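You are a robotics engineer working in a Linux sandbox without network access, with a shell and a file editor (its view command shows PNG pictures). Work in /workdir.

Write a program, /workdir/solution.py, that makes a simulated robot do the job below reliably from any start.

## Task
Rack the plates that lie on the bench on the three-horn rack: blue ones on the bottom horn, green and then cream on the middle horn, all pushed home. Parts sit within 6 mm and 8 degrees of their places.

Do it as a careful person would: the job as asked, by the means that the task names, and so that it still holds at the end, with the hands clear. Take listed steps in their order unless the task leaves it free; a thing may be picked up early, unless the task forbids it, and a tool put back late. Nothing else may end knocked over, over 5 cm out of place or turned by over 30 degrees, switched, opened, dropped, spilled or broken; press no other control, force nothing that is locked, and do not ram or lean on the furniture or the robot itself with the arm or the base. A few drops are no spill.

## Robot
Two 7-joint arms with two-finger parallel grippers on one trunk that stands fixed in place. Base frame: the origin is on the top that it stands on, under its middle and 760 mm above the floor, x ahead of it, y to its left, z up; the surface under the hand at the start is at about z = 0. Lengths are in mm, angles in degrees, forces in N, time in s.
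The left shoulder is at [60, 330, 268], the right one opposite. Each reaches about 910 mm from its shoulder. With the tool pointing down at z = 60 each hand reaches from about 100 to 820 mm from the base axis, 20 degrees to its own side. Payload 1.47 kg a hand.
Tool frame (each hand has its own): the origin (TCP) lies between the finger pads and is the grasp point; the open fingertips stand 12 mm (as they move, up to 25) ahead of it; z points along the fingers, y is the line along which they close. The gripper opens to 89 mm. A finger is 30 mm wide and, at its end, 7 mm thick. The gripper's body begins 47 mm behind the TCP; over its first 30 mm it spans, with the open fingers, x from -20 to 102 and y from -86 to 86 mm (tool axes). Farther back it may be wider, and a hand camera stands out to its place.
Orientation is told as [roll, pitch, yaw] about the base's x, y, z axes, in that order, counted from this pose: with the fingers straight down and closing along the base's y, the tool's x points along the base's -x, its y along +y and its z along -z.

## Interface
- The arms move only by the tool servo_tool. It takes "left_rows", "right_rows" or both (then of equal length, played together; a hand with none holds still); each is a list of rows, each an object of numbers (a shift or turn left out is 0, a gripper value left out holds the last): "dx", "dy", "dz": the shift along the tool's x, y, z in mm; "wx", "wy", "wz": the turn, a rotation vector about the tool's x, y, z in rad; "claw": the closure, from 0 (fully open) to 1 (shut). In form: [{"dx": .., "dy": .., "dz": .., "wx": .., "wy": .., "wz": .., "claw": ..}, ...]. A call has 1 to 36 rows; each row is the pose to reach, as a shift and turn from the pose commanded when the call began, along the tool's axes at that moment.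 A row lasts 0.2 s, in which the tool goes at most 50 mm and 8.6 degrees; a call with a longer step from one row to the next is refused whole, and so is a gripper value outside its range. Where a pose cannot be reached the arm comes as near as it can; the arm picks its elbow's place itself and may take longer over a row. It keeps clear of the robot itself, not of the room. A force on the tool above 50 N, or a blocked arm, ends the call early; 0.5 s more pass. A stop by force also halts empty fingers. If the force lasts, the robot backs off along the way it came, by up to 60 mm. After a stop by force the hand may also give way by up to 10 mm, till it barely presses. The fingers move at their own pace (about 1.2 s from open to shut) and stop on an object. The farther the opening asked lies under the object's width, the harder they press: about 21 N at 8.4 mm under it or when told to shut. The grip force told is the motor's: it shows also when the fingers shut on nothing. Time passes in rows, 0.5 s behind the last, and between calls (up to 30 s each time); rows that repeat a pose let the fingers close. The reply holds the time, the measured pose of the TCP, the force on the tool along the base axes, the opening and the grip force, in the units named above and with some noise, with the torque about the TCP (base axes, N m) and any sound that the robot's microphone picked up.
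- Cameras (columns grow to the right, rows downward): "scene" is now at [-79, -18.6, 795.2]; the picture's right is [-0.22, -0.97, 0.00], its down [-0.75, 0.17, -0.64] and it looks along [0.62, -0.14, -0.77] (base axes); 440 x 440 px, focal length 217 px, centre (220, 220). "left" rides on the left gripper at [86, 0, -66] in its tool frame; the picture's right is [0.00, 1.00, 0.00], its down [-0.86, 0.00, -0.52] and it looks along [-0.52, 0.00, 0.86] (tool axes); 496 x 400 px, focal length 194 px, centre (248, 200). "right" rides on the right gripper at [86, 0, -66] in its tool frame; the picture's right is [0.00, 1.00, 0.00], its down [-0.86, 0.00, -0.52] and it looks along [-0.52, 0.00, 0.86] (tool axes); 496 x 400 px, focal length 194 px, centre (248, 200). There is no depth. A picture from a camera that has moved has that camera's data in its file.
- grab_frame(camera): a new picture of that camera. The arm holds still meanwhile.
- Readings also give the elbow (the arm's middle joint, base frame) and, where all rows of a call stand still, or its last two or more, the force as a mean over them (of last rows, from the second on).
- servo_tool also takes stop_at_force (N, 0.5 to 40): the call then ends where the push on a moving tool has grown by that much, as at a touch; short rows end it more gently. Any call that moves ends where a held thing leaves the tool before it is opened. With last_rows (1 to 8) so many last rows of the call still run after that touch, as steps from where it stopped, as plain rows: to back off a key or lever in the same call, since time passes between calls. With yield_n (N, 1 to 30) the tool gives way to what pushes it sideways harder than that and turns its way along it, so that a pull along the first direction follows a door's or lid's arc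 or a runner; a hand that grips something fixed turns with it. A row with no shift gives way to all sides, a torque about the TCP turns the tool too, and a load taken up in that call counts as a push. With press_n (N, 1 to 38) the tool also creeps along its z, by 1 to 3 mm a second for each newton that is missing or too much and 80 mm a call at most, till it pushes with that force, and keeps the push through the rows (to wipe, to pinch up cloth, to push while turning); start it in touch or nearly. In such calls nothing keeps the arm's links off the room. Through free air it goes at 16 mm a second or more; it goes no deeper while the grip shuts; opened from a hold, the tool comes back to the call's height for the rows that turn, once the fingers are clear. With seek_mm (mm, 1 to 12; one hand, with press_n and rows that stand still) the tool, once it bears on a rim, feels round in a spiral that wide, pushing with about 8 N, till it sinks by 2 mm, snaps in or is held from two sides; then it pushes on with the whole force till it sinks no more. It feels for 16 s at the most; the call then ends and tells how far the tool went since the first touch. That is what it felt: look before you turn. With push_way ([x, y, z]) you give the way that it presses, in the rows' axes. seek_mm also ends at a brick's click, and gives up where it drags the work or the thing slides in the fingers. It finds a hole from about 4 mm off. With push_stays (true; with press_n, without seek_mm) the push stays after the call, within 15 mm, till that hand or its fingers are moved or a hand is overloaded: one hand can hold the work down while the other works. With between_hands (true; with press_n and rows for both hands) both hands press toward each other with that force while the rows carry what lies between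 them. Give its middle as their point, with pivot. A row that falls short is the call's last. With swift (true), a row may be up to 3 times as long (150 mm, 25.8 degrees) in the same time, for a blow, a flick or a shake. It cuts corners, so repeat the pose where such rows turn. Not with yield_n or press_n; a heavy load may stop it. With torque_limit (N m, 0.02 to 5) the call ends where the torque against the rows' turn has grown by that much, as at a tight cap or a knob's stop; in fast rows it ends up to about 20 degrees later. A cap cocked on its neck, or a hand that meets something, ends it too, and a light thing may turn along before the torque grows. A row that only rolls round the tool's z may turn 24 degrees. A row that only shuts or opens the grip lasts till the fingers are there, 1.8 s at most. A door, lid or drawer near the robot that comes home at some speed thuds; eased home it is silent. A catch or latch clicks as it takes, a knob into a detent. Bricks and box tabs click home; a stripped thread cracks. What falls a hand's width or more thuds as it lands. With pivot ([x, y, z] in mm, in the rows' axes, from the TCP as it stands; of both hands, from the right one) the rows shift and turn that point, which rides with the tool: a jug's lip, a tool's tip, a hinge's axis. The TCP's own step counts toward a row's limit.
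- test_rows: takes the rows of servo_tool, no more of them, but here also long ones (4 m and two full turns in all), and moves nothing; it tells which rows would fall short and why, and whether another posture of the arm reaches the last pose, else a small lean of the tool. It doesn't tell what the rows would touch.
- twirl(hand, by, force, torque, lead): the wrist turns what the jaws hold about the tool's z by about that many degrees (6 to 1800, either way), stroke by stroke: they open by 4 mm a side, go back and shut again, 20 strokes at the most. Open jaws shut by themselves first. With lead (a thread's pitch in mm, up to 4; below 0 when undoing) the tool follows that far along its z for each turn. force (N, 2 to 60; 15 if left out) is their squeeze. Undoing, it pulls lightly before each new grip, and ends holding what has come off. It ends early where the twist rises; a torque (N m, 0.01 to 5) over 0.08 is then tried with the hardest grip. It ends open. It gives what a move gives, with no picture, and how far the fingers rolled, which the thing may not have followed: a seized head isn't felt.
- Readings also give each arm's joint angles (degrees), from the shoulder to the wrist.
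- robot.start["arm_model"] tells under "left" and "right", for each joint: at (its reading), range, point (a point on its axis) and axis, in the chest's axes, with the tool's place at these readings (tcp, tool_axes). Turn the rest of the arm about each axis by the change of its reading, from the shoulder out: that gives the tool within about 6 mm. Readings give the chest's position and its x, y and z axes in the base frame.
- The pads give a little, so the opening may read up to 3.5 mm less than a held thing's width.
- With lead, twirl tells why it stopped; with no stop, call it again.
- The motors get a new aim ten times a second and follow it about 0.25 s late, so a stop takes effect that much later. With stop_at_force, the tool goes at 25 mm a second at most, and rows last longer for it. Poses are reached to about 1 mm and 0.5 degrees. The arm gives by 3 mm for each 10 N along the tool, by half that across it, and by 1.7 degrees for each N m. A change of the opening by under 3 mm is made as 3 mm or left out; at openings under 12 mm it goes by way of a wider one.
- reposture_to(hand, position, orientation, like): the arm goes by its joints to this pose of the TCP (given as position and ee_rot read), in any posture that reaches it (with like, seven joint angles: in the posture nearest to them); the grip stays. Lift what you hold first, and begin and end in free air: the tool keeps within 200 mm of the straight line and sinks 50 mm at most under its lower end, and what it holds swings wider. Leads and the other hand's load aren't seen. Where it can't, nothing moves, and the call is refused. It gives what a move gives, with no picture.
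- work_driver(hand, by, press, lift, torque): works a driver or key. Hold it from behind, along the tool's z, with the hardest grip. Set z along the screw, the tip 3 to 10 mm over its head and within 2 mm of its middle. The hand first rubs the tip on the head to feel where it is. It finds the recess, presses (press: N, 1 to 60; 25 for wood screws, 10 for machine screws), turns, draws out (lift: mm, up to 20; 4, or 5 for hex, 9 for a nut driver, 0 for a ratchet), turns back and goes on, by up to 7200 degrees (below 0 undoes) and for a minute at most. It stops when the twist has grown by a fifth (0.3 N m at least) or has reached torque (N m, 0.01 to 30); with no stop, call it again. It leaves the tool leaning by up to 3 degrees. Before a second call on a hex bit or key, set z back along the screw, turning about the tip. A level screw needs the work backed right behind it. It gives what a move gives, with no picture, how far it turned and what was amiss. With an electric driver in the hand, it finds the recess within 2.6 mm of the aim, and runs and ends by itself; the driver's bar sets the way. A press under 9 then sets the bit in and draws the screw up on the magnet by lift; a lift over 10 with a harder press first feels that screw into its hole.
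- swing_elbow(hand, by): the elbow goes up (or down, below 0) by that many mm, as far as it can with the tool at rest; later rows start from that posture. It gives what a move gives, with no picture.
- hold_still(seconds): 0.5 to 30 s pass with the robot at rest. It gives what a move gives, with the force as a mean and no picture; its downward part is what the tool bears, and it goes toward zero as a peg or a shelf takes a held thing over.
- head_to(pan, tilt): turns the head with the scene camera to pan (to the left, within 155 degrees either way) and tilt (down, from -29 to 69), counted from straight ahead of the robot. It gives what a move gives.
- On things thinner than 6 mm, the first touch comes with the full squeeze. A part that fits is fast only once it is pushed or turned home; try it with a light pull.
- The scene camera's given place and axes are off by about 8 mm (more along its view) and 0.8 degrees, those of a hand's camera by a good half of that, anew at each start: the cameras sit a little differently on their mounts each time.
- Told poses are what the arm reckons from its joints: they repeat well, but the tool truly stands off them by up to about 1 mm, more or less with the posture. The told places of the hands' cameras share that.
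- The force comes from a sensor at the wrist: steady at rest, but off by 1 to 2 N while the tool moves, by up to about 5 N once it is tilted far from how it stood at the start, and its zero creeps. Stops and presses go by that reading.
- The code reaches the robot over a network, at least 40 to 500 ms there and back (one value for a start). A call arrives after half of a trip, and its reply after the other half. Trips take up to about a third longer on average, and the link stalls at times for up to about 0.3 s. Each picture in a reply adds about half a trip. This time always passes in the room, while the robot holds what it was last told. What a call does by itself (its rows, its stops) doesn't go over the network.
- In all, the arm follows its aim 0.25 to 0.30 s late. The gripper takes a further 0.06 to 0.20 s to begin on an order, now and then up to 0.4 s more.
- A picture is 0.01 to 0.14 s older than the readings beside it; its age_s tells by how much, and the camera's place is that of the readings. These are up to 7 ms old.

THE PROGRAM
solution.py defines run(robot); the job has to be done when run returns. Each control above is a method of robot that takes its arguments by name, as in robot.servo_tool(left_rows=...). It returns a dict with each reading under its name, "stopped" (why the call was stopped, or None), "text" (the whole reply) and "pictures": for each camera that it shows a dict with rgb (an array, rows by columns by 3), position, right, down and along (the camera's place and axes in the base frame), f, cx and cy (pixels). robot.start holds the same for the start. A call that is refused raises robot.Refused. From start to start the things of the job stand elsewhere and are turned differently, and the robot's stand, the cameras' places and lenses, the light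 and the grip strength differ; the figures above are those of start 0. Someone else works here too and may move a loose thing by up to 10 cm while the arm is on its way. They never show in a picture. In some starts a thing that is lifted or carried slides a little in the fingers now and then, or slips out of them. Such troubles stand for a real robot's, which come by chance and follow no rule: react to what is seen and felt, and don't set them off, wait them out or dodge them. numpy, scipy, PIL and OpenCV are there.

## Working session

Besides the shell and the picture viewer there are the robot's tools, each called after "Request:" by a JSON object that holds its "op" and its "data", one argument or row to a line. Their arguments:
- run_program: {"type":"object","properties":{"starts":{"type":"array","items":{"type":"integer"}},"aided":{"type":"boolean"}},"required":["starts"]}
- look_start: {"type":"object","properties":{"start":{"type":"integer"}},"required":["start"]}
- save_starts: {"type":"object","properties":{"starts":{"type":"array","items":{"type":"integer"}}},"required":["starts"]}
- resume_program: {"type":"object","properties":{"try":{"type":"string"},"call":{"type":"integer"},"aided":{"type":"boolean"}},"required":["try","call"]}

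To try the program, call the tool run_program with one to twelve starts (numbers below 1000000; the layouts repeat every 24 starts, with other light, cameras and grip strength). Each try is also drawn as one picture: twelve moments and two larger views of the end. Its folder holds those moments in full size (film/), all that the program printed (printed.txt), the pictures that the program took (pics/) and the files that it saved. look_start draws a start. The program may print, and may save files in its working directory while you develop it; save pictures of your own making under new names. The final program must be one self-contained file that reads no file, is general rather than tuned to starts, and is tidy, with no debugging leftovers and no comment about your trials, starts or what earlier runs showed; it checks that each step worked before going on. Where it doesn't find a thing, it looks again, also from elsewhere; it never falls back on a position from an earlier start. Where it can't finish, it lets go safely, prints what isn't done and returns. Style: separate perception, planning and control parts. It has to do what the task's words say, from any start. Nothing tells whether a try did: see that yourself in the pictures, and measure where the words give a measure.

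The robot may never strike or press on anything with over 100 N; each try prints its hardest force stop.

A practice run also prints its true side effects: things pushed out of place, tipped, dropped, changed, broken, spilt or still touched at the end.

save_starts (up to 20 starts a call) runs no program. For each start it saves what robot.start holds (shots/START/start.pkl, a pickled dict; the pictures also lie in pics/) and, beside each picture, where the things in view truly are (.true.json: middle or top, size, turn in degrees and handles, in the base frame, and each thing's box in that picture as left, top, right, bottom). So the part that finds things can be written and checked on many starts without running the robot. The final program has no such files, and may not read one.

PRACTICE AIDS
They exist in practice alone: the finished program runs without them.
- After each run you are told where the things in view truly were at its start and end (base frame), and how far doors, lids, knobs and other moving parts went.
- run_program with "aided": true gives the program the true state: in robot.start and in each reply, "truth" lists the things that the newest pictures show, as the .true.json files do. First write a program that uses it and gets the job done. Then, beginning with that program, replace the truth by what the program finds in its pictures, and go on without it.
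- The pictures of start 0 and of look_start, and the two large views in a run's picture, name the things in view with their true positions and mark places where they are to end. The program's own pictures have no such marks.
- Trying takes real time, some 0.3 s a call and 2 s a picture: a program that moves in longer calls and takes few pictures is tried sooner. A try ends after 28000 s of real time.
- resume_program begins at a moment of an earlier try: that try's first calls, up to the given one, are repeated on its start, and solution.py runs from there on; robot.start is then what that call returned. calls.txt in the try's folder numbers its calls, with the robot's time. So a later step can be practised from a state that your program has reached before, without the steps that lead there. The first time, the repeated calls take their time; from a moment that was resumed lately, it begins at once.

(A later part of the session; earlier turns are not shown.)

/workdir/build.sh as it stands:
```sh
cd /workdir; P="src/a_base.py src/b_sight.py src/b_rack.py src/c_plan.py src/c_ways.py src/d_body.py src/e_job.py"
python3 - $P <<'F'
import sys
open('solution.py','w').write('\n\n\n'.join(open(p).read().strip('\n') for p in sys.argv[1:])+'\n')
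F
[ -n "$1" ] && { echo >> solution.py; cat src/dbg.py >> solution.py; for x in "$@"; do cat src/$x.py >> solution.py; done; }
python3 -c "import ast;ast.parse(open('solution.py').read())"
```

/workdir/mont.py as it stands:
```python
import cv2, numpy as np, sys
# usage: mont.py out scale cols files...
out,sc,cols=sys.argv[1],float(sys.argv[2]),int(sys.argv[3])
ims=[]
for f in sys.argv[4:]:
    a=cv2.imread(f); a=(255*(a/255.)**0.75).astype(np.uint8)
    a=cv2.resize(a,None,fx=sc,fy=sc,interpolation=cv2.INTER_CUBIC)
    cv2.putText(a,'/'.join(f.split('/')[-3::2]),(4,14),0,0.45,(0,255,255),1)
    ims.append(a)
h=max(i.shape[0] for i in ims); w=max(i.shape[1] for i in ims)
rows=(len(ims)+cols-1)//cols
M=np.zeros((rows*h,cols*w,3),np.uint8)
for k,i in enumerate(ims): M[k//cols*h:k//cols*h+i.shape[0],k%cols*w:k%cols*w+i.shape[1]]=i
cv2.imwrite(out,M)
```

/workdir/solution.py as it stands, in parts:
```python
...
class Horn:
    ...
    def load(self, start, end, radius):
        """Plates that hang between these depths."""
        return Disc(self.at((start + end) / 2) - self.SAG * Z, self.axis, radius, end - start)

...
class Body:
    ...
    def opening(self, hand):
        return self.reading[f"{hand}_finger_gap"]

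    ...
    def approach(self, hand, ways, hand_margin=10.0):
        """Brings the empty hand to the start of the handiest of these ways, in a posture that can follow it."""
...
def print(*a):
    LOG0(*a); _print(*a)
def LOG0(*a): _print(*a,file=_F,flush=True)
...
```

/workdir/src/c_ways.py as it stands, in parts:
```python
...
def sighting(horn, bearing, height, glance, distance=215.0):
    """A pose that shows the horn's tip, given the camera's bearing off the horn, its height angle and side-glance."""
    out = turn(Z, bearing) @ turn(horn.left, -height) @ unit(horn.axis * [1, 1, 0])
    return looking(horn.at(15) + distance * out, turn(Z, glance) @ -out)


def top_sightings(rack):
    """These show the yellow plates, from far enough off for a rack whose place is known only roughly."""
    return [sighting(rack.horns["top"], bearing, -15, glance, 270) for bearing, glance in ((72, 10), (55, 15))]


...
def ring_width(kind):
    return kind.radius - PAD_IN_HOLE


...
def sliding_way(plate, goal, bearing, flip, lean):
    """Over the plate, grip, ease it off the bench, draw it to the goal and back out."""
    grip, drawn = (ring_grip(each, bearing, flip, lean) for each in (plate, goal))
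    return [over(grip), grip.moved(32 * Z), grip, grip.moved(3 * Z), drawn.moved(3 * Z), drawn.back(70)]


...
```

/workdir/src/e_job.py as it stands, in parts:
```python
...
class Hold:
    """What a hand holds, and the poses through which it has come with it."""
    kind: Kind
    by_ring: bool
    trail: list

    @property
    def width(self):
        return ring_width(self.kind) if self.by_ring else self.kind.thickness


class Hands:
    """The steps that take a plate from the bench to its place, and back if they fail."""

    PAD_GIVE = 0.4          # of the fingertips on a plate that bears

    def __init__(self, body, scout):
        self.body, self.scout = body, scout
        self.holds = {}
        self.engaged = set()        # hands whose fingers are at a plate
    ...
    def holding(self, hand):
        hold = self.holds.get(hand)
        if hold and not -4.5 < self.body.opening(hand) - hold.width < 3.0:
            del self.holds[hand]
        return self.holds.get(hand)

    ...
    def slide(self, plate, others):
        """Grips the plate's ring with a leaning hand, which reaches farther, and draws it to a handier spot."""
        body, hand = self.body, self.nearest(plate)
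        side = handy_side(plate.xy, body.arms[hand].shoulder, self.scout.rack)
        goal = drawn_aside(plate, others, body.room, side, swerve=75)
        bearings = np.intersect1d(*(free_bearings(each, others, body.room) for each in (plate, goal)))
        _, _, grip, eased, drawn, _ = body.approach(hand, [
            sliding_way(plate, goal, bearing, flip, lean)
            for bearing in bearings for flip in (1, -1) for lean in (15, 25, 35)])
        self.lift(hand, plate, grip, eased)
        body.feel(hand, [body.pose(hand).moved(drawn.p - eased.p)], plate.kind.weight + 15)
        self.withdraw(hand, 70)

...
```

```bash
cd /workdir && python3 - <<'E'
p='src/c_ways.py'; s=open(p).read()
old='''    return [sighting(rack.horns["top"], bearing, -15, glance, 270) for bearing, glance in ((72, 10), (55, 15))]'''
assert old in s
s=s.replace(old,'''    return [sighting(rack.horns["top"], *angles, 270) for angles in ((72, -8, 10), (55, -15, 15))]''')
open(p,'w').write(s)
p='src/e_job.py'; s=open(p).read()
old=s[s.index('    @property\n    def width(self):'):s.index('class Hands:')]
s=s.replace(old,'''    def fits(self, opening):
        """Whether fingers that stand this far apart still have it."""
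        width, give = (ring_width(self.kind), 7.0) if self.by_ring else (self.kind.thickness, 4.5)
        return width - give < opening < width + 3.0


''')
old='if hold and not -4.5 < self.body.opening(hand) - hold.width < 3.0:'
assert old in s
s=s.replace(old,'if hold and not hold.fits(self.body.opening(hand)):')
s=s.replace('''        _, _, grip, eased, drawn, _ = body.approach(hand, [
            sliding_way(plate, goal, bearing, flip, lean)
            for bearing in bearings for flip in (1, -1) for lean in (15, 25, 35)])''','''        _, _, grip, eased, drawn, _ = body.approach(hand, [
            sliding_way(plate, goal, bearing, flip, lean)
            for bearing in bearings for flip in (1, -1) for lean in (25, 35)])''')
open(p,'w').write(s)
E
grep -n "\.width" src/[a-e]_*.py; sh build.sh; sed -i 's/^cands=.*/cands=[(72,-8,10,270),(55,-15,15,270)]/' t33.py; python3 t33.py | awk 'NR%4==2'; awk 'length>120' solution.py; python3 -m pyflakes solution.py 2>&1 | head -3; sh build.sh x_dev
```

```text
315 -612   10(22,q4 100)   13(19,q4  91)
345 -612   11(24,q4  95)   14(22,q4  85)
378 -612   12(23,q4  88)   15(27,q4  76)
415 -612   13(30,q4  81)   16(23,q4  64)
436 -612   14(26,q4  75)   16(22,q4  56)
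455 -612   14(29,q4  70)   29(29,q4  46)
python3.13: No module named pyflakes
```

Request:
{"op": "run_program", "data": {
  "starts": [168,169,178,182,183,185]
}}

```text
start 168: the program ran to its end; ended at 2026 s after 1048 calls; force stops 0; side effects: none; picture: runs/059_start168/film.png
truly, at the start (base frame, mm): two-kilo weight plate middle [465.0, -37.0, 10.0], turned 87.0 degrees; two-kilo weight plate middle [475.0, -482.0, 10.0], turned 87.0 degrees; two-kilo weight plate middle [460.0, -251.0, 10.0], turned 90.0 degrees; one-kilo weight plate middle [478.0, 193.0, 8.0], turned 88.0 degrees; one-kilo weight plate middle [661.0, 170.0, 8.0], turned 87.0 degrees; one-kilo weight plate middle [705.0, -191.0, 8.0], turned 94.0 degrees; one-kilo weight plate middle [682.0, -543.0, 8.0], turned 99.0 degrees; half-kilo weight plate middle [468.0, -677.0, 6.0], turned 87.0 degrees; half-kilo weight plate middle [657.0, -22.0, 6.0], turned 91.0 degrees; half-kilo weight plate middle [680.0, -360.0, 6.0], turned 90.0 degrees; half-kilo weight plate middle [676.0, -754.0, 6.0], turned 107.0 degrees; one-and-a-half-kilo weight plate middle [248.0, -600.0, 601.0], turned 95.0 degrees; one-and-a-half-kilo weight plate middle [229.0, -600.0, 600.0], turned 92.0 degrees; five-kilo weight plate middle [233.0, -600.0, 145.0], turned 92.0 degrees
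truly, at the end (base frame, mm): two-kilo weight plate middle [256.0, -600.0, 146.0], turned 86.0 degrees; two-kilo weight plate middle [297.0, -600.0, 148.0], turned 92.0 degrees; two-kilo weight plate middle [276.0, -600.0, 147.0], turned 92.0 degrees; one-kilo weight plate middle [259.0, -600.0, 386.0], turned 88.0 degrees; one-kilo weight plate middle [274.0, -600.0, 387.0], turned 91.0 degrees; half-kilo weight plate middle [315.0, -600.0, 389.0], turned 90.0 degrees; half-kilo weight plate middle [302.0, -600.0, 389.0], turned 89.0 degrees; half-kilo weight plate middle [328.0, -600.0, 390.0], turned 94.0 degrees; one-and-a-half-kilo weight plate middle [248.0, -600.0, 601.0], turned 95.0 degrees; one-and-a-half-kilo weight plate middle [229.0, -600.0, 600.0], turned 92.0 degrees; five-kilo weight plate middle [233.0, -600.0, 145.0], turned 92.0 degrees
truly, parts that move: check scale tare button slides from 0 (shut) to 2 (open) mm: -0 at the start, -0 to -0 on the way, -0 at the end
Racked 3 blue, 4 green, 4 cream.

start 169: the program ran to its end; ended at 1707 s after 984 calls; force stops 0; side effects: none; picture: runs/059_start169/film.png
truly, at the start (base frame, mm): two-kilo weight plate middle [487.0, -30.0, 10.0], turned 89.0 degrees; two-kilo weight plate middle [474.0, -491.0, 10.0], turned 95.0 degrees; two-kilo weight plate middle [470.0, -254.0, 10.0], turned 85.0 degrees; one-kilo weight plate middle [468.0, 178.0, 8.0], turned 97.0 degrees; one-kilo weight plate middle [656.0, 170.0, 8.0], turned 89.0 degrees; one-kilo weight plate middle [692.0, -185.0, 8.0], turned 93.0 degrees; one-kilo weight plate middle [681.0, -539.0, 8.0], turned 84.0 degrees; half-kilo weight plate middle [498.0, -678.0, 6.0], turned 89.0 degrees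; half-kilo weight plate middle [680.0, -5.0, 6.0], turned 89.0 degrees; half-kilo weight plate middle [667.0, -360.0, 6.0], turned 84.0 degrees; half-kilo weight plate middle [678.0, -740.0, 6.0], turned 73.0 degrees; one-and-a-half-kilo weight plate middle [248.0, -600.0, 601.0], turned 95.0 degrees; one-and-a-half-kilo weight plate middle [229.0, -600.0, 600.0], turned 92.0 degrees; five-kilo weight plate middle [233.0, -600.0, 145.0], turned 92.0 degrees
truly, at the end (base frame, mm): two-kilo weight plate middle [256.0, -600.0, 146.0], turned 84.0 degrees; two-kilo weight plate middle [296.0, -600.0, 148.0], turned 92.0 degrees; two-kilo weight plate middle [275.0, -600.0, 147.0], turned 90.0 degrees; one-kilo weight plate middle [275.0, -600.0, 387.0], turned 89.0 degrees; half-kilo weight plate middle [315.0, -600.0, 389.0], turned 87.0 degrees; half-kilo weight plate middle [302.0, -600.0, 388.0], turned 90.0 degrees; half-kilo weight plate middle [328.0, -600.0, 390.0], turned 90.0 degrees; one-and-a-half-kilo weight plate middle [248.0, -600.0, 601.0], turned 95.0 degrees; one-and-a-half-kilo weight plate middle [229.0, -600.0, 600.0], turned 92.0 degrees; five-kilo weight plate middle [233.0, -600.0, 145.0], turned 92.0 degrees
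truly, parts that move: check scale tare button slides from 0 (shut) to 2 (open) mm: -0 at the start, -0 to -0 on the way, -0 at the end
Starting over: the right hand does not hold the plate.
Racked 3 blue, 4 green, 4 cream.

start 178: the program ran to its end; ended at 1752 s after 1009 calls; force stops 0; side effects: none; picture: runs/059_start178/film.png
truly, at the start (base frame, mm): two-kilo weight plate middle [506.0, -31.0, 10.0], turned 93.0 degrees; two-kilo weight plate middle [519.0, -489.0, 10.0], turned 99.0 degrees; two-kilo weight plate middle [524.0, -256.0, 10.0], turned 87.0 degrees; one-kilo weight plate middle [509.0, 181.0, 8.0], turned 88.0 degrees; one-kilo weight plate middle [728.0, 208.0, 8.0], turned 112.0 degrees; one-kilo weight plate middle [751.0, -185.0, 8.0], turned 89.0 degrees; one-kilo weight plate middle [733.0, -548.0, 8.0], turned 96.0 degrees; half-kilo weight plate middle [529.0, -696.0, 6.0], turned 95.0 degrees; half-kilo weight plate middle [719.0, -13.0, 6.0], turned 83.0 degrees; half-kilo weight plate middle [717.0, -355.0, 6.0], turned 93.0 degrees; half-kilo weight plate middle [745.0, -736.0, 6.0], turned 83.0 degrees; one-and-a-half-kilo weight plate middle [280.0, -600.0, 600.0], turned 92.0 degrees; one-and-a-half-kilo weight plate middle [298.0, -600.0, 601.0], turned 95.0 degrees
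truly, at the end (base frame, mm): two-kilo weight plate middle [306.0, -600.0, 146.0], turned 86.0 degrees; two-kilo weight plate middle [346.0, -600.0, 148.0], turned 90.0 degrees; two-kilo weight plate middle [327.0, -600.0, 147.0], turned 90.0 degrees; one-kilo weight plate middle [294.0, -600.0, 385.0], turned -68.0 degrees; one-kilo weight plate middle [310.0, -600.0, 386.0], turned 89.0 degrees; one-kilo weight plate middle [325.0, -600.0, 387.0], turned 90.0 degrees; half-kilo weight plate middle [365.0, -600.0, 389.0], turned 90.0 degrees; half-kilo weight plate middle [352.0, -600.0, 388.0], turned 88.0 degrees; half-kilo weight plate middle [378.0, -600.0, 390.0], turned 90.0 degrees; one-and-a-half-kilo weight plate middle [298.0, -600.0, 601.0], turned 95.0 degrees; one-and-a-half-kilo weight plate middle [280.0, -600.0, 600.0], turned 92.0 degrees; five-kilo weight plate middle [284.0, -600.0, 145.0], turned 92.0 degrees
truly, parts that move: check scale tare button slides from 0 (shut) to 2 (open) mm: -0 at the start, -0 to -0 on the way, -0 at the end
Racked 3 blue, 4 green, 4 cream.

start 182: the program ran to its end; ended at 1777 s after 1024 calls; force stops 0; side effects: none; picture: runs/059_start182/film.png
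truly, at the start (base frame, mm): two-kilo weight plate middle [452.0, -37.0, 10.0], turned 94.0 degrees; two-kilo weight plate middle [467.0, -495.0, 10.0], turned 105.0 degrees; two-kilo weight plate middle [476.0, -259.0, 10.0], turned 95.0 degrees; one-kilo weight plate middle [462.0, 201.0, 8.0], turned 83.0 degrees; one-kilo weight plate middle [651.0, 177.0, 8.0], turned 89.0 degrees; one-kilo weight plate middle [690.0, -186.0, 8.0], turned 99.0 degrees; one-kilo weight plate middle [704.0, -551.0, 8.0], turned 87.0 degrees; half-kilo weight plate middle [489.0, -709.0, 6.0], turned 91.0 degrees; half-kilo weight plate middle [672.0, -4.0, 6.0], turned 88.0 degrees; half-kilo weight plate middle [681.0, -374.0, 6.0], turned 86.0 degrees; half-kilo weight plate middle [682.0, -756.0, 6.0], turned 90.0 degrees; one-and-a-half-kilo weight plate middle [248.0, -600.0, 601.0], turned 95.0 degrees; one-and-a-half-kilo weight plate middle [229.0, -600.0, 600.0], turned 92.0 degrees; five-kilo weight plate middle [233.0, -600.0, 145.0], turned 92.0 degrees
truly, at the end (base frame, mm): two-kilo weight plate middle [256.0, -600.0, 146.0], turned 86.0 degrees; two-kilo weight plate middle [296.0, -600.0, 148.0], turned 93.0 degrees; two-kilo weight plate middle [276.0, -600.0, 147.0], turned 91.0 degrees; one-kilo weight plate middle [259.0, -600.0, 386.0], turned 88.0 degrees; one-kilo weight plate middle [275.0, -600.0, 387.0], turned 91.0 degrees; half-kilo weight plate middle [316.0, -600.0, 389.0], turned 92.0 degrees; half-kilo weight plate middle [302.0, -600.0, 388.0], turned 88.0 degrees; half-kilo weight plate middle [328.0, -600.0, 390.0], turned 92.0 degrees; one-and-a-half-kilo weight plate middle [248.0, -600.0, 601.0], turned 95.0 degrees; one-and-a-half-kilo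 weight plate middle [229.0, -600.0, 600.0], turned 92.0 degrees; five-kilo weight plate middle [233.0, -600.0, 145.0], turned 92.0 degrees
truly, parts that move: check scale tare button slides from 0 (shut) to 2 (open) mm: -0 at the start, -0 to -0 on the way, -0 at the end
Racked 3 blue, 4 green, 4 cream.

start 183: the program ran to its end; ended at 1866 s after 1016 calls; force stops 0; side effects: none; picture: runs/059_start183/film.png
truly, at the start (base frame, mm): two-kilo weight plate middle [467.0, -36.0, 10.0], turned 84.0 degrees; two-kilo weight plate middle [458.0, -509.0, 10.0], turned 89.0 degrees; two-kilo weight plate middle [488.0, -256.0, 10.0], turned 91.0 degrees; one-kilo weight plate middle [463.0, 205.0, 8.0], turned 95.0 degrees; one-kilo weight plate middle [658.0, 186.0, 8.0], turned 100.0 degrees; one-kilo weight plate middle [707.0, -195.0, 8.0], turned 89.0 degrees; one-kilo weight plate middle [705.0, -544.0, 8.0], turned 85.0 degrees; half-kilo weight plate middle [502.0, -692.0, 6.0], turned 88.0 degrees; half-kilo weight plate middle [709.0, -24.0, 6.0], turned 93.0 degrees; half-kilo weight plate middle [674.0, -367.0, 6.0], turned 87.0 degrees; half-kilo weight plate middle [669.0, -749.0, 6.0], turned 80.0 degrees; one-and-a-half-kilo weight plate middle [248.0, -600.0, 601.0], turned 95.0 degrees; one-and-a-half-kilo weight plate middle [230.0, -600.0, 600.0], turned 92.0 degrees; five-kilo weight plate middle [234.0, -600.0, 145.0], turned 92.0 degrees
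truly, at the end (base frame, mm): two-kilo weight plate middle [256.0, -600.0, 146.0], turned 84.0 degrees; two-kilo weight plate middle [297.0, -600.0, 148.0], turned 90.0 degrees; two-kilo weight plate middle [276.0, -600.0, 147.0], turned 90.0 degrees; one-kilo weight plate middle [259.0, -600.0, 386.0], turned 86.0 degrees; one-kilo weight plate middle [275.0, -600.0, 387.0], turned 90.0 degrees; half-kilo weight plate middle [315.0, -600.0, 389.0], turned 90.0 degrees; half-kilo weight plate middle [302.0, -600.0, 388.0], turned 88.0 degrees; half-kilo weight plate middle [328.0, -600.0, 390.0], turned 90.0 degrees; one-and-a-half-kilo weight plate middle [248.0, -600.0, 601.0], turned 95.0 degrees; one-and-a-half-kilo weight plate middle [230.0, -600.0, 600.0], turned 92.0 degrees; five-kilo weight plate middle [234.0, -600.0, 145.0], turned 92.0 degrees
truly, parts that move: check scale tare button slides from 0 (shut) to 2 (open) mm: -0 at the start, -0 to -0 on the way, -0 at the end
Racked 3 blue, 4 green, 4 cream.

start 185: the program ran to its end; ended at 1703 s after 956 calls; force stops 0; side effects: none; picture: runs/059_start185/film.png
truly, at the start (base frame, mm): two-kilo weight plate middle [468.0, -34.0, 10.0], turned 92.0 degrees; two-kilo weight plate middle [472.0, -485.0, 10.0], turned 97.0 degrees; two-kilo weight plate middle [463.0, -252.0, 10.0], turned 91.0 degrees; one-kilo weight plate middle [477.0, 201.0, 8.0], turned 80.0 degrees; one-kilo weight plate middle [693.0, 197.0, 8.0], turned 95.0 degrees; one-kilo weight plate middle [668.0, -169.0, 8.0], turned 91.0 degrees; one-kilo weight plate middle [676.0, -545.0, 8.0], turned 89.0 degrees; half-kilo weight plate middle [464.0, -686.0, 6.0], turned 102.0 degrees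; half-kilo weight plate middle [661.0, 21.0, 6.0], turned 88.0 degrees; half-kilo weight plate middle [680.0, -352.0, 6.0], turned 88.0 degrees; half-kilo weight plate middle [676.0, -750.0, 6.0], turned 124.0 degrees; five-kilo weight plate middle [234.0, -600.0, 145.0], turned 92.0 degrees
truly, at the end (base frame, mm): two-kilo weight plate middle [256.0, -600.0, 146.0], turned 86.0 degrees; two-kilo weight plate middle [297.0, -600.0, 148.0], turned 90.0 degrees; two-kilo weight plate middle [276.0, -600.0, 147.0], turned 90.0 degrees; one-kilo weight plate middle [259.0, -600.0, 386.0], turned 86.0 degrees; one-kilo weight plate middle [275.0, -600.0, 387.0], turned 89.0 degrees; half-kilo weight plate middle [315.0, -600.0, 389.0], turned 92.0 degrees; half-kilo weight plate middle [302.0, -600.0, 388.0], turned 88.0 degrees; half-kilo weight plate middle [328.0, -600.0, 390.0], turned 91.0 degrees; one-and-a-half-kilo weight plate middle [248.0, -600.0, 601.0], turned 95.0 degrees; one-and-a-half-kilo weight plate middle [230.0, -600.0, 600.0], turned 92.0 degrees; five-kilo weight plate middle [234.0, -600.0, 145.0], turned 92.0 degrees
truly, parts that move: check scale tare button slides from 0 (shut) to 2 (open) mm: -0 at the start, -0 to -0 on the way, -0 at the end
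Racked 3 blue, 4 green, 4 cream.
```

```bash
cd /workdir; cp -r src src_v8; grep -c REFUSED runs/059*/calls.log | tr '\n' ' '; echo; grep -B7 -A3 "Starting over" runs/059_start169/calls.log | cut -c1-250 | sed -e 's/T\[[^]]*\] //' -e 's/q\[[^]]*\] //'; echo; grep -A25 "Starting over" runs/059_start169/calls.log | grep "@@ survey" | head -1;  grep -B60 "Starting over" runs/059_start169/calls.log | grep "@@ survey" | tail -1; for s in 168 169 178 182 183 185; do echo "== $s"; grep -B4 "stop_at_force': 19.9" runs/059_start$s/calls.log | grep "servo1[0-9] r.*19.9}\|servo2[0-9] r.*19.9}" | cut -c1-220 | sed -e 's/T\[[^]]*\] //' -e 's/q\[[^]]*\] //' ; done
```

```text
runs/059_start168/calls.log:0 runs/059_start169/calls.log:0 runs/059_start178/calls.log:0 runs/059_start182/calls.log:0 runs/059_start183/calls.log:0 runs/059_start185/calls.log:0 
  #782 servo11 r t1371.8 p[541.7,-678.2,24.1] e[0.2,-0.1,90.0] F[1.0,0.0,-0.2] g62.4/0.0 {'stop_at_force': 5.5} 
  #783 servo2 r t1373.4 p[542.2,-677.8,24.2] e[0.2,-0.1,89.8] F[0.3,-0.8,1.0] g46.4/26.2  
  #784 servo6 r t1375.2 p[541.6,-678.1,68.9] e[-0.3,-0.1,90.2] F[0.5,0.1,-5.1] g46.4/26.0  
  #785 servo7 r t1377.2 p[553.4,-551.9,69.7] e[-0.1,0.2,101.6] F[1.5,-0.9,-7.4] g46.4/26.6  
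  #786 servo17 r t1380.6 p[499.3,-201.4,69.1] e[0.4,0.0,141.7] F[0.9,0.0,0.1] g12.8/1.0  STOP row 14 (right hand): the held thing left the tool; the commanded
     ! ['stopped in row 14 (right hand): the held thing left the tool; the commanded pose is now the measured one']
  #787 hold_ r t1382.1 p[499.2,-201.5,68.8] e[0.3,-0.1,141.7] F[0.7,0.0,-0.1] g0.0/20.5  
Starting over: the right hand does not hold the plate.
  #788 hold_ r t1383.7 p[499.2,-201.5,68.8] e[0.3,-0.1,141.7] F[0.9,-0.1,-0.1] g0.0/20.2  
  #789 servo8 r t1385.9 p[499.2,-201.1,149.2] e[0.3,-0.1,141.7] F[0.4,0.1,-0.4] g0.0/20.5  
  #790 repos r t1387.7 p[539.8,-282.3,208.8] e[-5.9,-7.0,163.8] F[0.8,0.4,-0.1] g0.0/20.5  

@@ survey False [('c', 477, -279), ('c', 677, -741)]
@@ survey False [('c', 497, -678), ('c', 677, -741)]
== 168
  #846 servo15 r t1633.3 p[557.4,-649.4,30.9] e[-0.1,35.0,60.4] F[-1.3,-0.5,-3.4] g43.7/25.0 {'stop_at_force': 19.9} 
  #936 servo14 r t1819.2 p[638.6,-676.8,32.0] e[-0.4,35.1,150.0] F[3.1,-0.2,1.0] g42.8/24.7 {'stop_at_force': 19.9} 
== 169
  #877 servo14 r t1532.0 p[575.2,-699.5,32.0] e[-0.1,35.3,89.8] F[1.4,-0.8,-1.9] g42.4/25.0 {'stop_at_force': 19.9} 
== 178
  #797 servo14 r t1387.6 p[560.6,-608.8,31.8] e[-0.4,34.8,30.0] F[-1.0,-0.1,-4.3] g43.7/25.2 {'stop_at_force': 19.9} 
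  #891 servo15 r t1557.9 p[646.3,-718.4,30.5] e[0.7,35.2,120.0] F[-0.6,0.9,-4.5] g43.7/25.4 {'stop_at_force': 19.9} 
== 182
  #916 servo14 r t1598.5 p[645.4,-675.6,31.0] e[-0.5,34.9,150.0] F[0.9,-0.8,-5.2] g43.7/26.9 {'stop_at_force': 19.9} 
== 183
  #906 servo14 r t1675.1 p[604.5,-736.4,33.5] e[-0.5,25.7,89.3] F[-0.8,2.6,2.9] g42.5/23.8 {'stop_at_force': 19.9} STOP row 7 (right hand): the force on the tool changed by as m
== 185
  #754 servo15 r t1352.0 p[541.2,-671.2,32.2] e[0.1,35.5,59.9] F[4.0,3.4,2.2] g42.2/22.5 {'stop_at_force': 19.9} STOP row 15 (right hand): the force on the tool changed by as m
  #845 servo15 r t1521.9 p[574.4,-707.1,31.9] e[0.1,35.2,90.2] F[0.1,0.2,-4.0] g43.5/24.8 {'stop_at_force': 19.9} 
```

```bash
cd /workdir && sh build.sh && cp solution.py sol_060_final.py && grep -c "Spy\|LOG0\|open(\|truth" solution.py; awk 'length>120' solution.py | wc -l; sed -n 1,22p solution.py; python3 - <<'E'
import ast,re
s=open('/workdir/solution.py').read(); t=ast.parse(s)
names=[n.name for n in ast.walk(t) if isinstance(n,(ast.FunctionDef,ast.ClassDef))]
print('unused:',[n for n in names if not n.startswith('__') and len(re.findall(r'\b'+n+r'\b',s))<2])
E
```

```text
0
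0
"""Rack the weight plates: blue on the bottom horn, green and then cream on the middle horn.

A plate that lies flat is lifted with one finger in its hole and one on its rim. The left hand
stands it upright, the right hand takes it over by its faces, threads it on the horn and pushes
it home with a finger on either side of the horn. Lengths are in mm, forces in N.
"""
from contextlib import suppress
from copy import copy
from dataclasses import dataclass

import cv2
import numpy as np
from scipy.ndimage import gaussian_filter, gaussian_filter1d, map_coordinates
from scipy.optimize import least_squares
from scipy.spatial.transform import Rotation

# ======================================================================================
# The parts and small geometry helpers
# ======================================================================================


@dataclass(frozen=True)
unused: ['run']
```

Request:
{"op": "run_program", "data": {
  "starts": [162,163,164,165,166,167]
}}

```text
start 162: the program ran to its end; ended at 1782 s after 986 calls; force stops 0; side effects: none; picture: runs/060_start162/film.png
truly, at the start (base frame, mm): two-kilo weight plate middle [480.0, -47.0, 10.0], turned 89.0 degrees; two-kilo weight plate middle [479.0, -500.0, 10.0], turned 85.0 degrees; two-kilo weight plate middle [475.0, -272.0, 10.0], turned 81.0 degrees; one-kilo weight plate middle [482.0, 178.0, 8.0], turned 98.0 degrees; one-kilo weight plate middle [692.0, 161.0, 8.0], turned 88.0 degrees; one-kilo weight plate middle [691.0, -179.0, 8.0], turned 85.0 degrees; one-kilo weight plate middle [694.0, -538.0, 8.0], turned 85.0 degrees; half-kilo weight plate middle [498.0, -701.0, 6.0], turned 99.0 degrees; half-kilo weight plate middle [690.0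, -5.0, 6.0], turned 90.0 degrees; half-kilo weight plate middle [674.0, -366.0, 6.0], turned 91.0 degrees; half-kilo weight plate middle [700.0, -717.0, 6.0], turned 81.0 degrees; one-and-a-half-kilo weight plate middle [248.0, -600.0, 601.0], turned 95.0 degrees; one-and-a-half-kilo weight plate middle [229.0, -600.0, 600.0], turned 92.0 degrees; five-kilo weight plate middle [233.0, -600.0, 145.0], turned 92.0 degrees
truly, at the end (base frame, mm): two-kilo weight plate middle [256.0, -600.0, 146.0], turned 83.0 degrees; two-kilo weight plate middle [297.0, -600.0, 148.0], turned 90.0 degrees; two-kilo weight plate middle [276.0, -600.0, 147.0], turned 87.0 degrees; one-kilo weight plate middle [275.0, -600.0, 387.0], turned 89.0 degrees; half-kilo weight plate middle [315.0, -600.0, 389.0], turned 90.0 degrees; half-kilo weight plate middle [302.0, -600.0, 388.0], turned 88.0 degrees; half-kilo weight plate middle [329.0, -600.0, 390.0], turned 89.0 degrees; one-and-a-half-kilo weight plate middle [248.0, -600.0, 601.0], turned 95.0 degrees; one-and-a-half-kilo weight plate middle [229.0, -600.0, 600.0], turned 92.0 degrees; five-kilo weight plate middle [233.0, -600.0, 145.0], turned 92.0 degrees
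truly, parts that move: check scale tare button slides from 0 (shut) to 2 (open) mm: -0 at the start, -0 to -0 on the way, -0 at the end
Racked 3 blue, 4 green, 4 cream.

start 163: the program ran to its end; ended at 2024 s after 938 calls; force stops 0; side effects: none; picture: runs/060_start163/film.png
truly, at the start (base frame, mm): two-kilo weight plate middle [475.0, -40.0, 10.0], turned 90.0 degrees; two-kilo weight plate middle [457.0, -489.0, 10.0], turned 91.0 degrees; two-kilo weight plate middle [459.0, -260.0, 10.0], turned 86.0 degrees; one-kilo weight plate middle [482.0, 190.0, 8.0], turned 104.0 degrees; one-kilo weight plate middle [696.0, 165.0, 8.0], turned 85.0 degrees; one-kilo weight plate middle [679.0, -184.0, 8.0], turned 92.0 degrees; one-kilo weight plate middle [687.0, -538.0, 8.0], turned 84.0 degrees; half-kilo weight plate middle [484.0, -690.0, 6.0], turned 87.0 degrees; half-kilo weight plate middle [676.0, -14.0, 6.0], turned 87.0 degrees; half-kilo weight plate middle [676.0, -351.0, 6.0], turned 90.0 degrees; half-kilo weight plate middle [684.0, -710.0, 6.0], turned 90.0 degrees; one-and-a-half-kilo weight plate middle [248.0, -600.0, 601.0], turned 95.0 degrees; one-and-a-half-kilo weight plate middle [229.0, -600.0, 600.0], turned 92.0 degrees; five-kilo weight plate middle [233.0, -600.0, 145.0], turned 92.0 degrees
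truly, at the end (base frame, mm): two-kilo weight plate middle [256.0, -600.0, 146.0], turned 84.0 degrees; two-kilo weight plate middle [296.0, -600.0, 148.0], turned 91.0 degrees; two-kilo weight plate middle [276.0, -600.0, 147.0], turned 88.0 degrees; one-kilo weight plate middle [259.0, -600.0, 386.0], turned 87.0 degrees; one-kilo weight plate middle [275.0, -600.0, 387.0], turned 90.0 degrees; half-kilo weight plate middle [315.0, -600.0, 389.0], turned 90.0 degrees; half-kilo weight plate middle [302.0, -600.0, 388.0], turned 88.0 degrees; half-kilo weight plate middle [328.0, -600.0, 390.0], turned 91.0 degrees; one-and-a-half-kilo weight plate middle [248.0, -600.0, 601.0], turned 95.0 degrees; one-and-a-half-kilo weight plate middle [229.0, -600.0, 600.0], turned 92.0 degrees; five-kilo weight plate middle [233.0, -600.0, 145.0], turned 92.0 degrees
truly, parts that move: check scale tare button slides from 0 (shut) to 2 (open) mm: -0 at the start, -0 to -0 on the way, -0 at the end
Racked 3 blue, 4 green, 4 cream.

start 164: the program ran to its end; ended at 2148 s after 1072 calls; force stops 0; side effects: none; picture: runs/060_start164/film.png
truly, at the start (base frame, mm): two-kilo weight plate middle [453.0, -40.0, 10.0], turned 88.0 degrees; two-kilo weight plate middle [458.0, -490.0, 10.0], turned 98.0 degrees; two-kilo weight plate middle [470.0, -265.0, 10.0], turned 90.0 degrees; one-kilo weight plate middle [464.0, 203.0, 8.0], turned 89.0 degrees; one-kilo weight plate middle [697.0, 173.0, 8.0], turned 78.0 degrees; one-kilo weight plate middle [708.0, -172.0, 8.0], turned 92.0 degrees; one-kilo weight plate middle [687.0, -539.0, 8.0], turned 92.0 degrees; half-kilo weight plate middle [509.0, -692.0, 6.0], turned 101.0 degrees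; half-kilo weight plate middle [683.0, -7.0, 6.0], turned 89.0 degrees; half-kilo weight plate middle [657.0, -365.0, 6.0], turned 83.0 degrees; half-kilo weight plate middle [719.0, -741.0, 6.0], turned 88.0 degrees; one-and-a-half-kilo weight plate middle [248.0, -600.0, 601.0], turned 95.0 degrees; one-and-a-half-kilo weight plate middle [229.0, -600.0, 600.0], turned 92.0 degrees; five-kilo weight plate middle [233.0, -600.0, 145.0], turned 92.0 degrees
truly, at the end (base frame, mm): two-kilo weight plate middle [256.0, -600.0, 146.0], turned 84.0 degrees; two-kilo weight plate middle [297.0, -600.0, 148.0], turned 90.0 degrees; two-kilo weight plate middle [276.0, -600.0, 147.0], turned 88.0 degrees; one-kilo weight plate middle [259.0, -600.0, 386.0], turned 88.0 degrees; one-kilo weight plate middle [275.0, -600.0, 387.0], turned 89.0 degrees; half-kilo weight plate middle [315.0, -600.0, 389.0], turned 90.0 degrees; half-kilo weight plate middle [302.0, -600.0, 388.0], turned 88.0 degrees; half-kilo weight plate middle [328.0, -600.0, 390.0], turned 89.0 degrees; one-and-a-half-kilo weight plate middle [248.0, -600.0, 601.0], turned 95.0 degrees; one-and-a-half-kilo weight plate middle [229.0, -600.0, 600.0], turned 92.0 degrees; five-kilo weight plate middle [233.0, -600.0, 145.0], turned 92.0 degrees
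truly, parts that move: check scale tare button slides from 0 (shut) to 2 (open) mm: -0 at the start, -0 to -0 on the way, -0 at the end
Racked 3 blue, 4 green, 4 cream.

start 165: the program ran to its end; ended at 1998 s after 1020 calls; force stops 0; side effects: none; picture: runs/060_start165/film.png
truly, at the start (base frame, mm): two-kilo weight plate middle [488.0, -36.0, 10.0], turned 89.0 degrees; two-kilo weight plate middle [475.0, -495.0, 10.0], turned 90.0 degrees; two-kilo weight plate middle [464.0, -266.0, 10.0], turned 88.0 degrees; one-kilo weight plate middle [481.0, 188.0, 8.0], turned 108.0 degrees; one-kilo weight plate middle [679.0, 165.0, 8.0], turned 90.0 degrees; one-kilo weight plate middle [693.0, -194.0, 8.0], turned 95.0 degrees; one-kilo weight plate middle [688.0, -534.0, 8.0], turned 95.0 degrees; half-kilo weight plate middle [500.0, -680.0, 6.0], turned 86.0 degrees; half-kilo weight plate middle [716.0, -17.0, 6.0], turned 94.0 degrees; half-kilo weight plate middle [690.0, -365.0, 6.0], turned 90.0 degrees; half-kilo weight plate middle [699.0, -718.0, 6.0], turned 104.0 degrees; one-and-a-half-kilo weight plate middle [248.0, -600.0, 601.0], turned 95.0 degrees; one-and-a-half-kilo weight plate middle [229.0, -600.0, 600.0], turned 92.0 degrees; five-kilo weight plate middle [233.0, -600.0, 145.0], turned 92.0 degrees
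truly, at the end (base frame, mm): two-kilo weight plate middle [256.0, -600.0, 146.0], turned 84.0 degrees; two-kilo weight plate middle [297.0, -600.0, 148.0], turned 92.0 degrees; two-kilo weight plate middle [276.0, -600.0, 147.0], turned 89.0 degrees; one-kilo weight plate middle [259.0, -600.0, 386.0], turned 87.0 degrees; one-kilo weight plate middle [275.0, -600.0, 387.0], turned 90.0 degrees; half-kilo weight plate middle [315.0, -600.0, 389.0], turned 91.0 degrees; half-kilo weight plate middle [302.0, -600.0, 388.0], turned 88.0 degrees; half-kilo weight plate middle [328.0, -600.0, 390.0], turned 92.0 degrees; one-and-a-half-kilo weight plate middle [248.0, -600.0, 601.0], turned 95.0 degrees; one-and-a-half-kilo weight plate middle [229.0, -600.0, 600.0], turned 92.0 degrees; five-kilo weight plate middle [233.0, -600.0, 145.0], turned 92.0 degrees
truly, parts that move: check scale tare button slides from 0 (shut) to 2 (open) mm: -0 at the start, -0 to -0 on the way, -0 at the end
Starting over: a finger of the right hand met something.
Trying again: the left hand does not hold the plate.
Racked 3 blue, 4 green, 4 cream.

start 166: the program ran to its end; ended at 1917 s after 981 calls; force stops 0; side effects: none; picture: runs/060_start166/film.png
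truly, at the start (base frame, mm): two-kilo weight plate middle [475.0, -40.0, 10.0], turned 90.0 degrees; two-kilo weight plate middle [441.0, -497.0, 10.0], turned 95.0 degrees; two-kilo weight plate middle [465.0, -256.0, 10.0], turned 91.0 degrees; one-kilo weight plate middle [463.0, 158.0, 8.0], turned 94.0 degrees; one-kilo weight plate middle [665.0, 195.0, 8.0], turned 80.0 degrees; one-kilo weight plate middle [696.0, -188.0, 8.0], turned 93.0 degrees; one-kilo weight plate middle [687.0, -560.0, 8.0], turned 91.0 degrees; half-kilo weight plate middle [502.0, -702.0, 6.0], turned 88.0 degrees; half-kilo weight plate middle [711.0, -13.0, 6.0], turned 89.0 degrees; half-kilo weight plate middle [703.0, -360.0, 6.0], turned 95.0 degrees; half-kilo weight plate middle [682.0, -751.0, 6.0], turned 105.0 degrees; one-and-a-half-kilo weight plate middle [248.0, -600.0, 601.0], turned 95.0 degrees; one-and-a-half-kilo weight plate middle [229.0, -600.0, 600.0], turned 92.0 degrees; five-kilo weight plate middle [233.0, -600.0, 145.0], turned 92.0 degrees
truly, at the end (base frame, mm): two-kilo weight plate middle [256.0, -600.0, 146.0], turned 87.0 degrees; two-kilo weight plate middle [296.0, -600.0, 148.0], turned 91.0 degrees; two-kilo weight plate middle [276.0, -600.0, 147.0], turned 90.0 degrees; one-kilo weight plate middle [259.0, -600.0, 386.0], turned 88.0 degrees; one-kilo weight plate middle [275.0, -600.0, 387.0], turned 92.0 degrees; half-kilo weight plate middle [315.0, -600.0, 389.0], turned 91.0 degrees; half-kilo weight plate middle [302.0, -600.0, 388.0], turned 89.0 degrees; half-kilo weight plate middle [328.0, -600.0, 390.0], turned 93.0 degrees; one-and-a-half-kilo weight plate middle [248.0, -600.0, 601.0], turned 95.0 degrees; one-and-a-half-kilo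 weight plate middle [229.0, -600.0, 600.0], turned 92.0 degrees; five-kilo weight plate middle [233.0, -600.0, 145.0], turned 92.0 degrees
truly, parts that move: check scale tare button slides from 0 (shut) to 2 (open) mm: -0 at the start, -0 to -0 on the way, -0 at the end
Racked 3 blue, 4 green, 4 cream.

start 167: the program ran to its end; ended at 1699 s after 934 calls; force stops 0; side effects: none; picture: runs/060_start167/film.png
truly, at the start (base frame, mm): two-kilo weight plate middle [474.0, -30.0, 10.0], turned 91.0 degrees; two-kilo weight plate middle [443.0, -507.0, 10.0], turned 90.0 degrees; two-kilo weight plate middle [455.0, -284.0, 10.0], turned 100.0 degrees; one-kilo weight plate middle [480.0, 188.0, 8.0], turned 93.0 degrees; one-kilo weight plate middle [682.0, 169.0, 8.0], turned 83.0 degrees; one-kilo weight plate middle [696.0, -181.0, 8.0], turned 95.0 degrees; one-kilo weight plate middle [706.0, -552.0, 8.0], turned 84.0 degrees; half-kilo weight plate middle [492.0, -698.0, 6.0], turned 98.0 degrees; half-kilo weight plate middle [680.0, -8.0, 6.0], turned 91.0 degrees; half-kilo weight plate middle [658.0, -374.0, 6.0], turned 89.0 degrees; half-kilo weight plate middle [656.0, -740.0, 6.0], turned 91.0 degrees; one-and-a-half-kilo weight plate middle [248.0, -600.0, 601.0], turned 95.0 degrees; one-and-a-half-kilo weight plate middle [230.0, -600.0, 600.0], turned 92.0 degrees; five-kilo weight plate middle [234.0, -600.0, 145.0], turned 92.0 degrees
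truly, at the end (base frame, mm): two-kilo weight plate middle [256.0, -600.0, 146.0], turned 86.0 degrees; two-kilo weight plate middle [298.0, -600.0, 148.0], turned 92.0 degrees; two-kilo weight plate middle [277.0, -600.0, 147.0], turned 90.0 degrees; one-kilo weight plate middle [244.0, -600.0, 385.0], turned -69.0 degrees; one-kilo weight plate middle [260.0, -600.0, 386.0], turned 87.0 degrees; one-kilo weight plate middle [275.0, -600.0, 387.0], turned 90.0 degrees; half-kilo weight plate middle [316.0, -600.0, 389.0], turned 90.0 degrees; half-kilo weight plate middle [302.0, -600.0, 388.0], turned 90.0 degrees; half-kilo weight plate middle [329.0, -600.0, 390.0], turned 90.0 degrees; one-and-a-half-kilo weight plate middle [248.0, -600.0, 601.0], turned 95.0 degrees; one-and-a-half-kilo weight plate middle [230.0, -600.0, 600.0], turned 92.0 degrees; five-kilo weight plate middle [234.0, -600.0, 145.0], turned 92.0 degrees
truly, parts that move: check scale tare button slides from 0 (shut) to 2 (open) mm: -0 at the start, -0 to -0 on the way, -0 at the end
Racked 3 blue, 4 green, 4 cream.
```

```bash
cd /workdir && cmp solution.py sol_060_final.py && python3 - <<'E'
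import glob,json,numpy as np,cv2
key=lambda s:int(s.split('/')[-1].split('_')[0])
out=[]
for f in sorted(glob.glob('runs/060_start165/pics/*.json'),key=key):
    j=json.load(open(f)); p=np.round(np.array(j['position'])/10).astype(int).tolist(); n=key(f)
    if n>85 and p[2]<47: out.append(f"{n}{f.split('_')[-1][0]}{p}".replace(' ',''))
print(' '.join(out))
ims=[]
for d in sorted(glob.glob('runs/060_*')):
    im=cv2.imread(sorted(glob.glob(d+'/pics/*_right.png'),key=key)[-1])[20:240,110:290].copy(); cv2.putText(im,d[-3:],(4,18),0,.6,(0,255,255),2); ims.append(im)
cv2.imwrite('/tmp/end.png',np.hstack(ims))
E
```

```text
86r[55,-49,41] 89r[55,-51,21] 93r[48,-43,21] 101l[57,-1,22] 126r[42,-49,22] 129r[39,-48,21] 211r[52,-21,22] 229l[52,-9,22] 263l[53,-4,22] 285r[42,-48,22] 288r[40,-49,21] 341r[57,-52,22] 359l[52,-9,22] 380r[42,-48,22] 383r[40,-48,21] 440r[48,-43,21] 448l[55,17,22] 469r[42,-49,44] 472r[39,-49,44] 505l[73,22,22] 526r[42,-49,44] 529r[39,-49,44] 559r[68,-12,22] 575l[59,-8,22] 596r[42,-49,44] 599r[39,-49,45] 632r[76,-52,22] 648l[54,-18,22] 669r[42,-49,44] 672r[39,-49,44] 750r[38,-39,41] 758l[74,5,22] 779r[42,-49,44] 782r[39,-49,43] 813r[72,-30,22] 828l[56,-12,22] 849r[42,-49,44] 852r[39,-49,44] 892r[58,-71,22] 909l[53,-19,22] 930r[42,-49,44] 933r[39,-49,43] 977r[69,-66,23] 992r[70,-63,22] 1009l[53,-19,22] 1030r[42,-49,44] 1033r[39,-49,44] 1087r[38,-39,41]
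```

View /tmp/end.png

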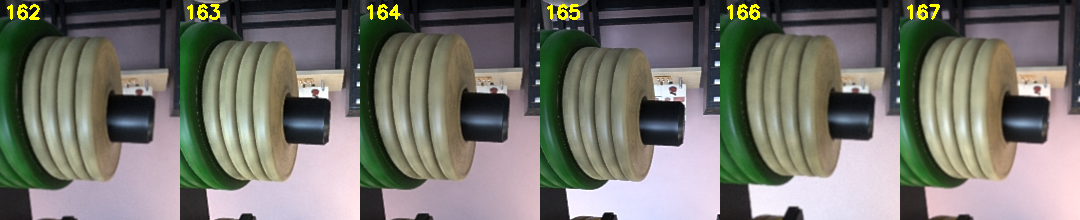

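```bash
cd /workdir && d=runs/060_start165/pics && python3 mont.py /tmp/m.png 0.6 3 $d/229_left.png $(ls $d/2[45][0-9]_left.png | tail -1) $d/263_left.png && ls $d | grep "^2[2-6].*png" | tr '\n' ' '
```

```text
225_left.png 226_right.png 229_left.png 258_left.png 259_right.png 263_left.png 
```

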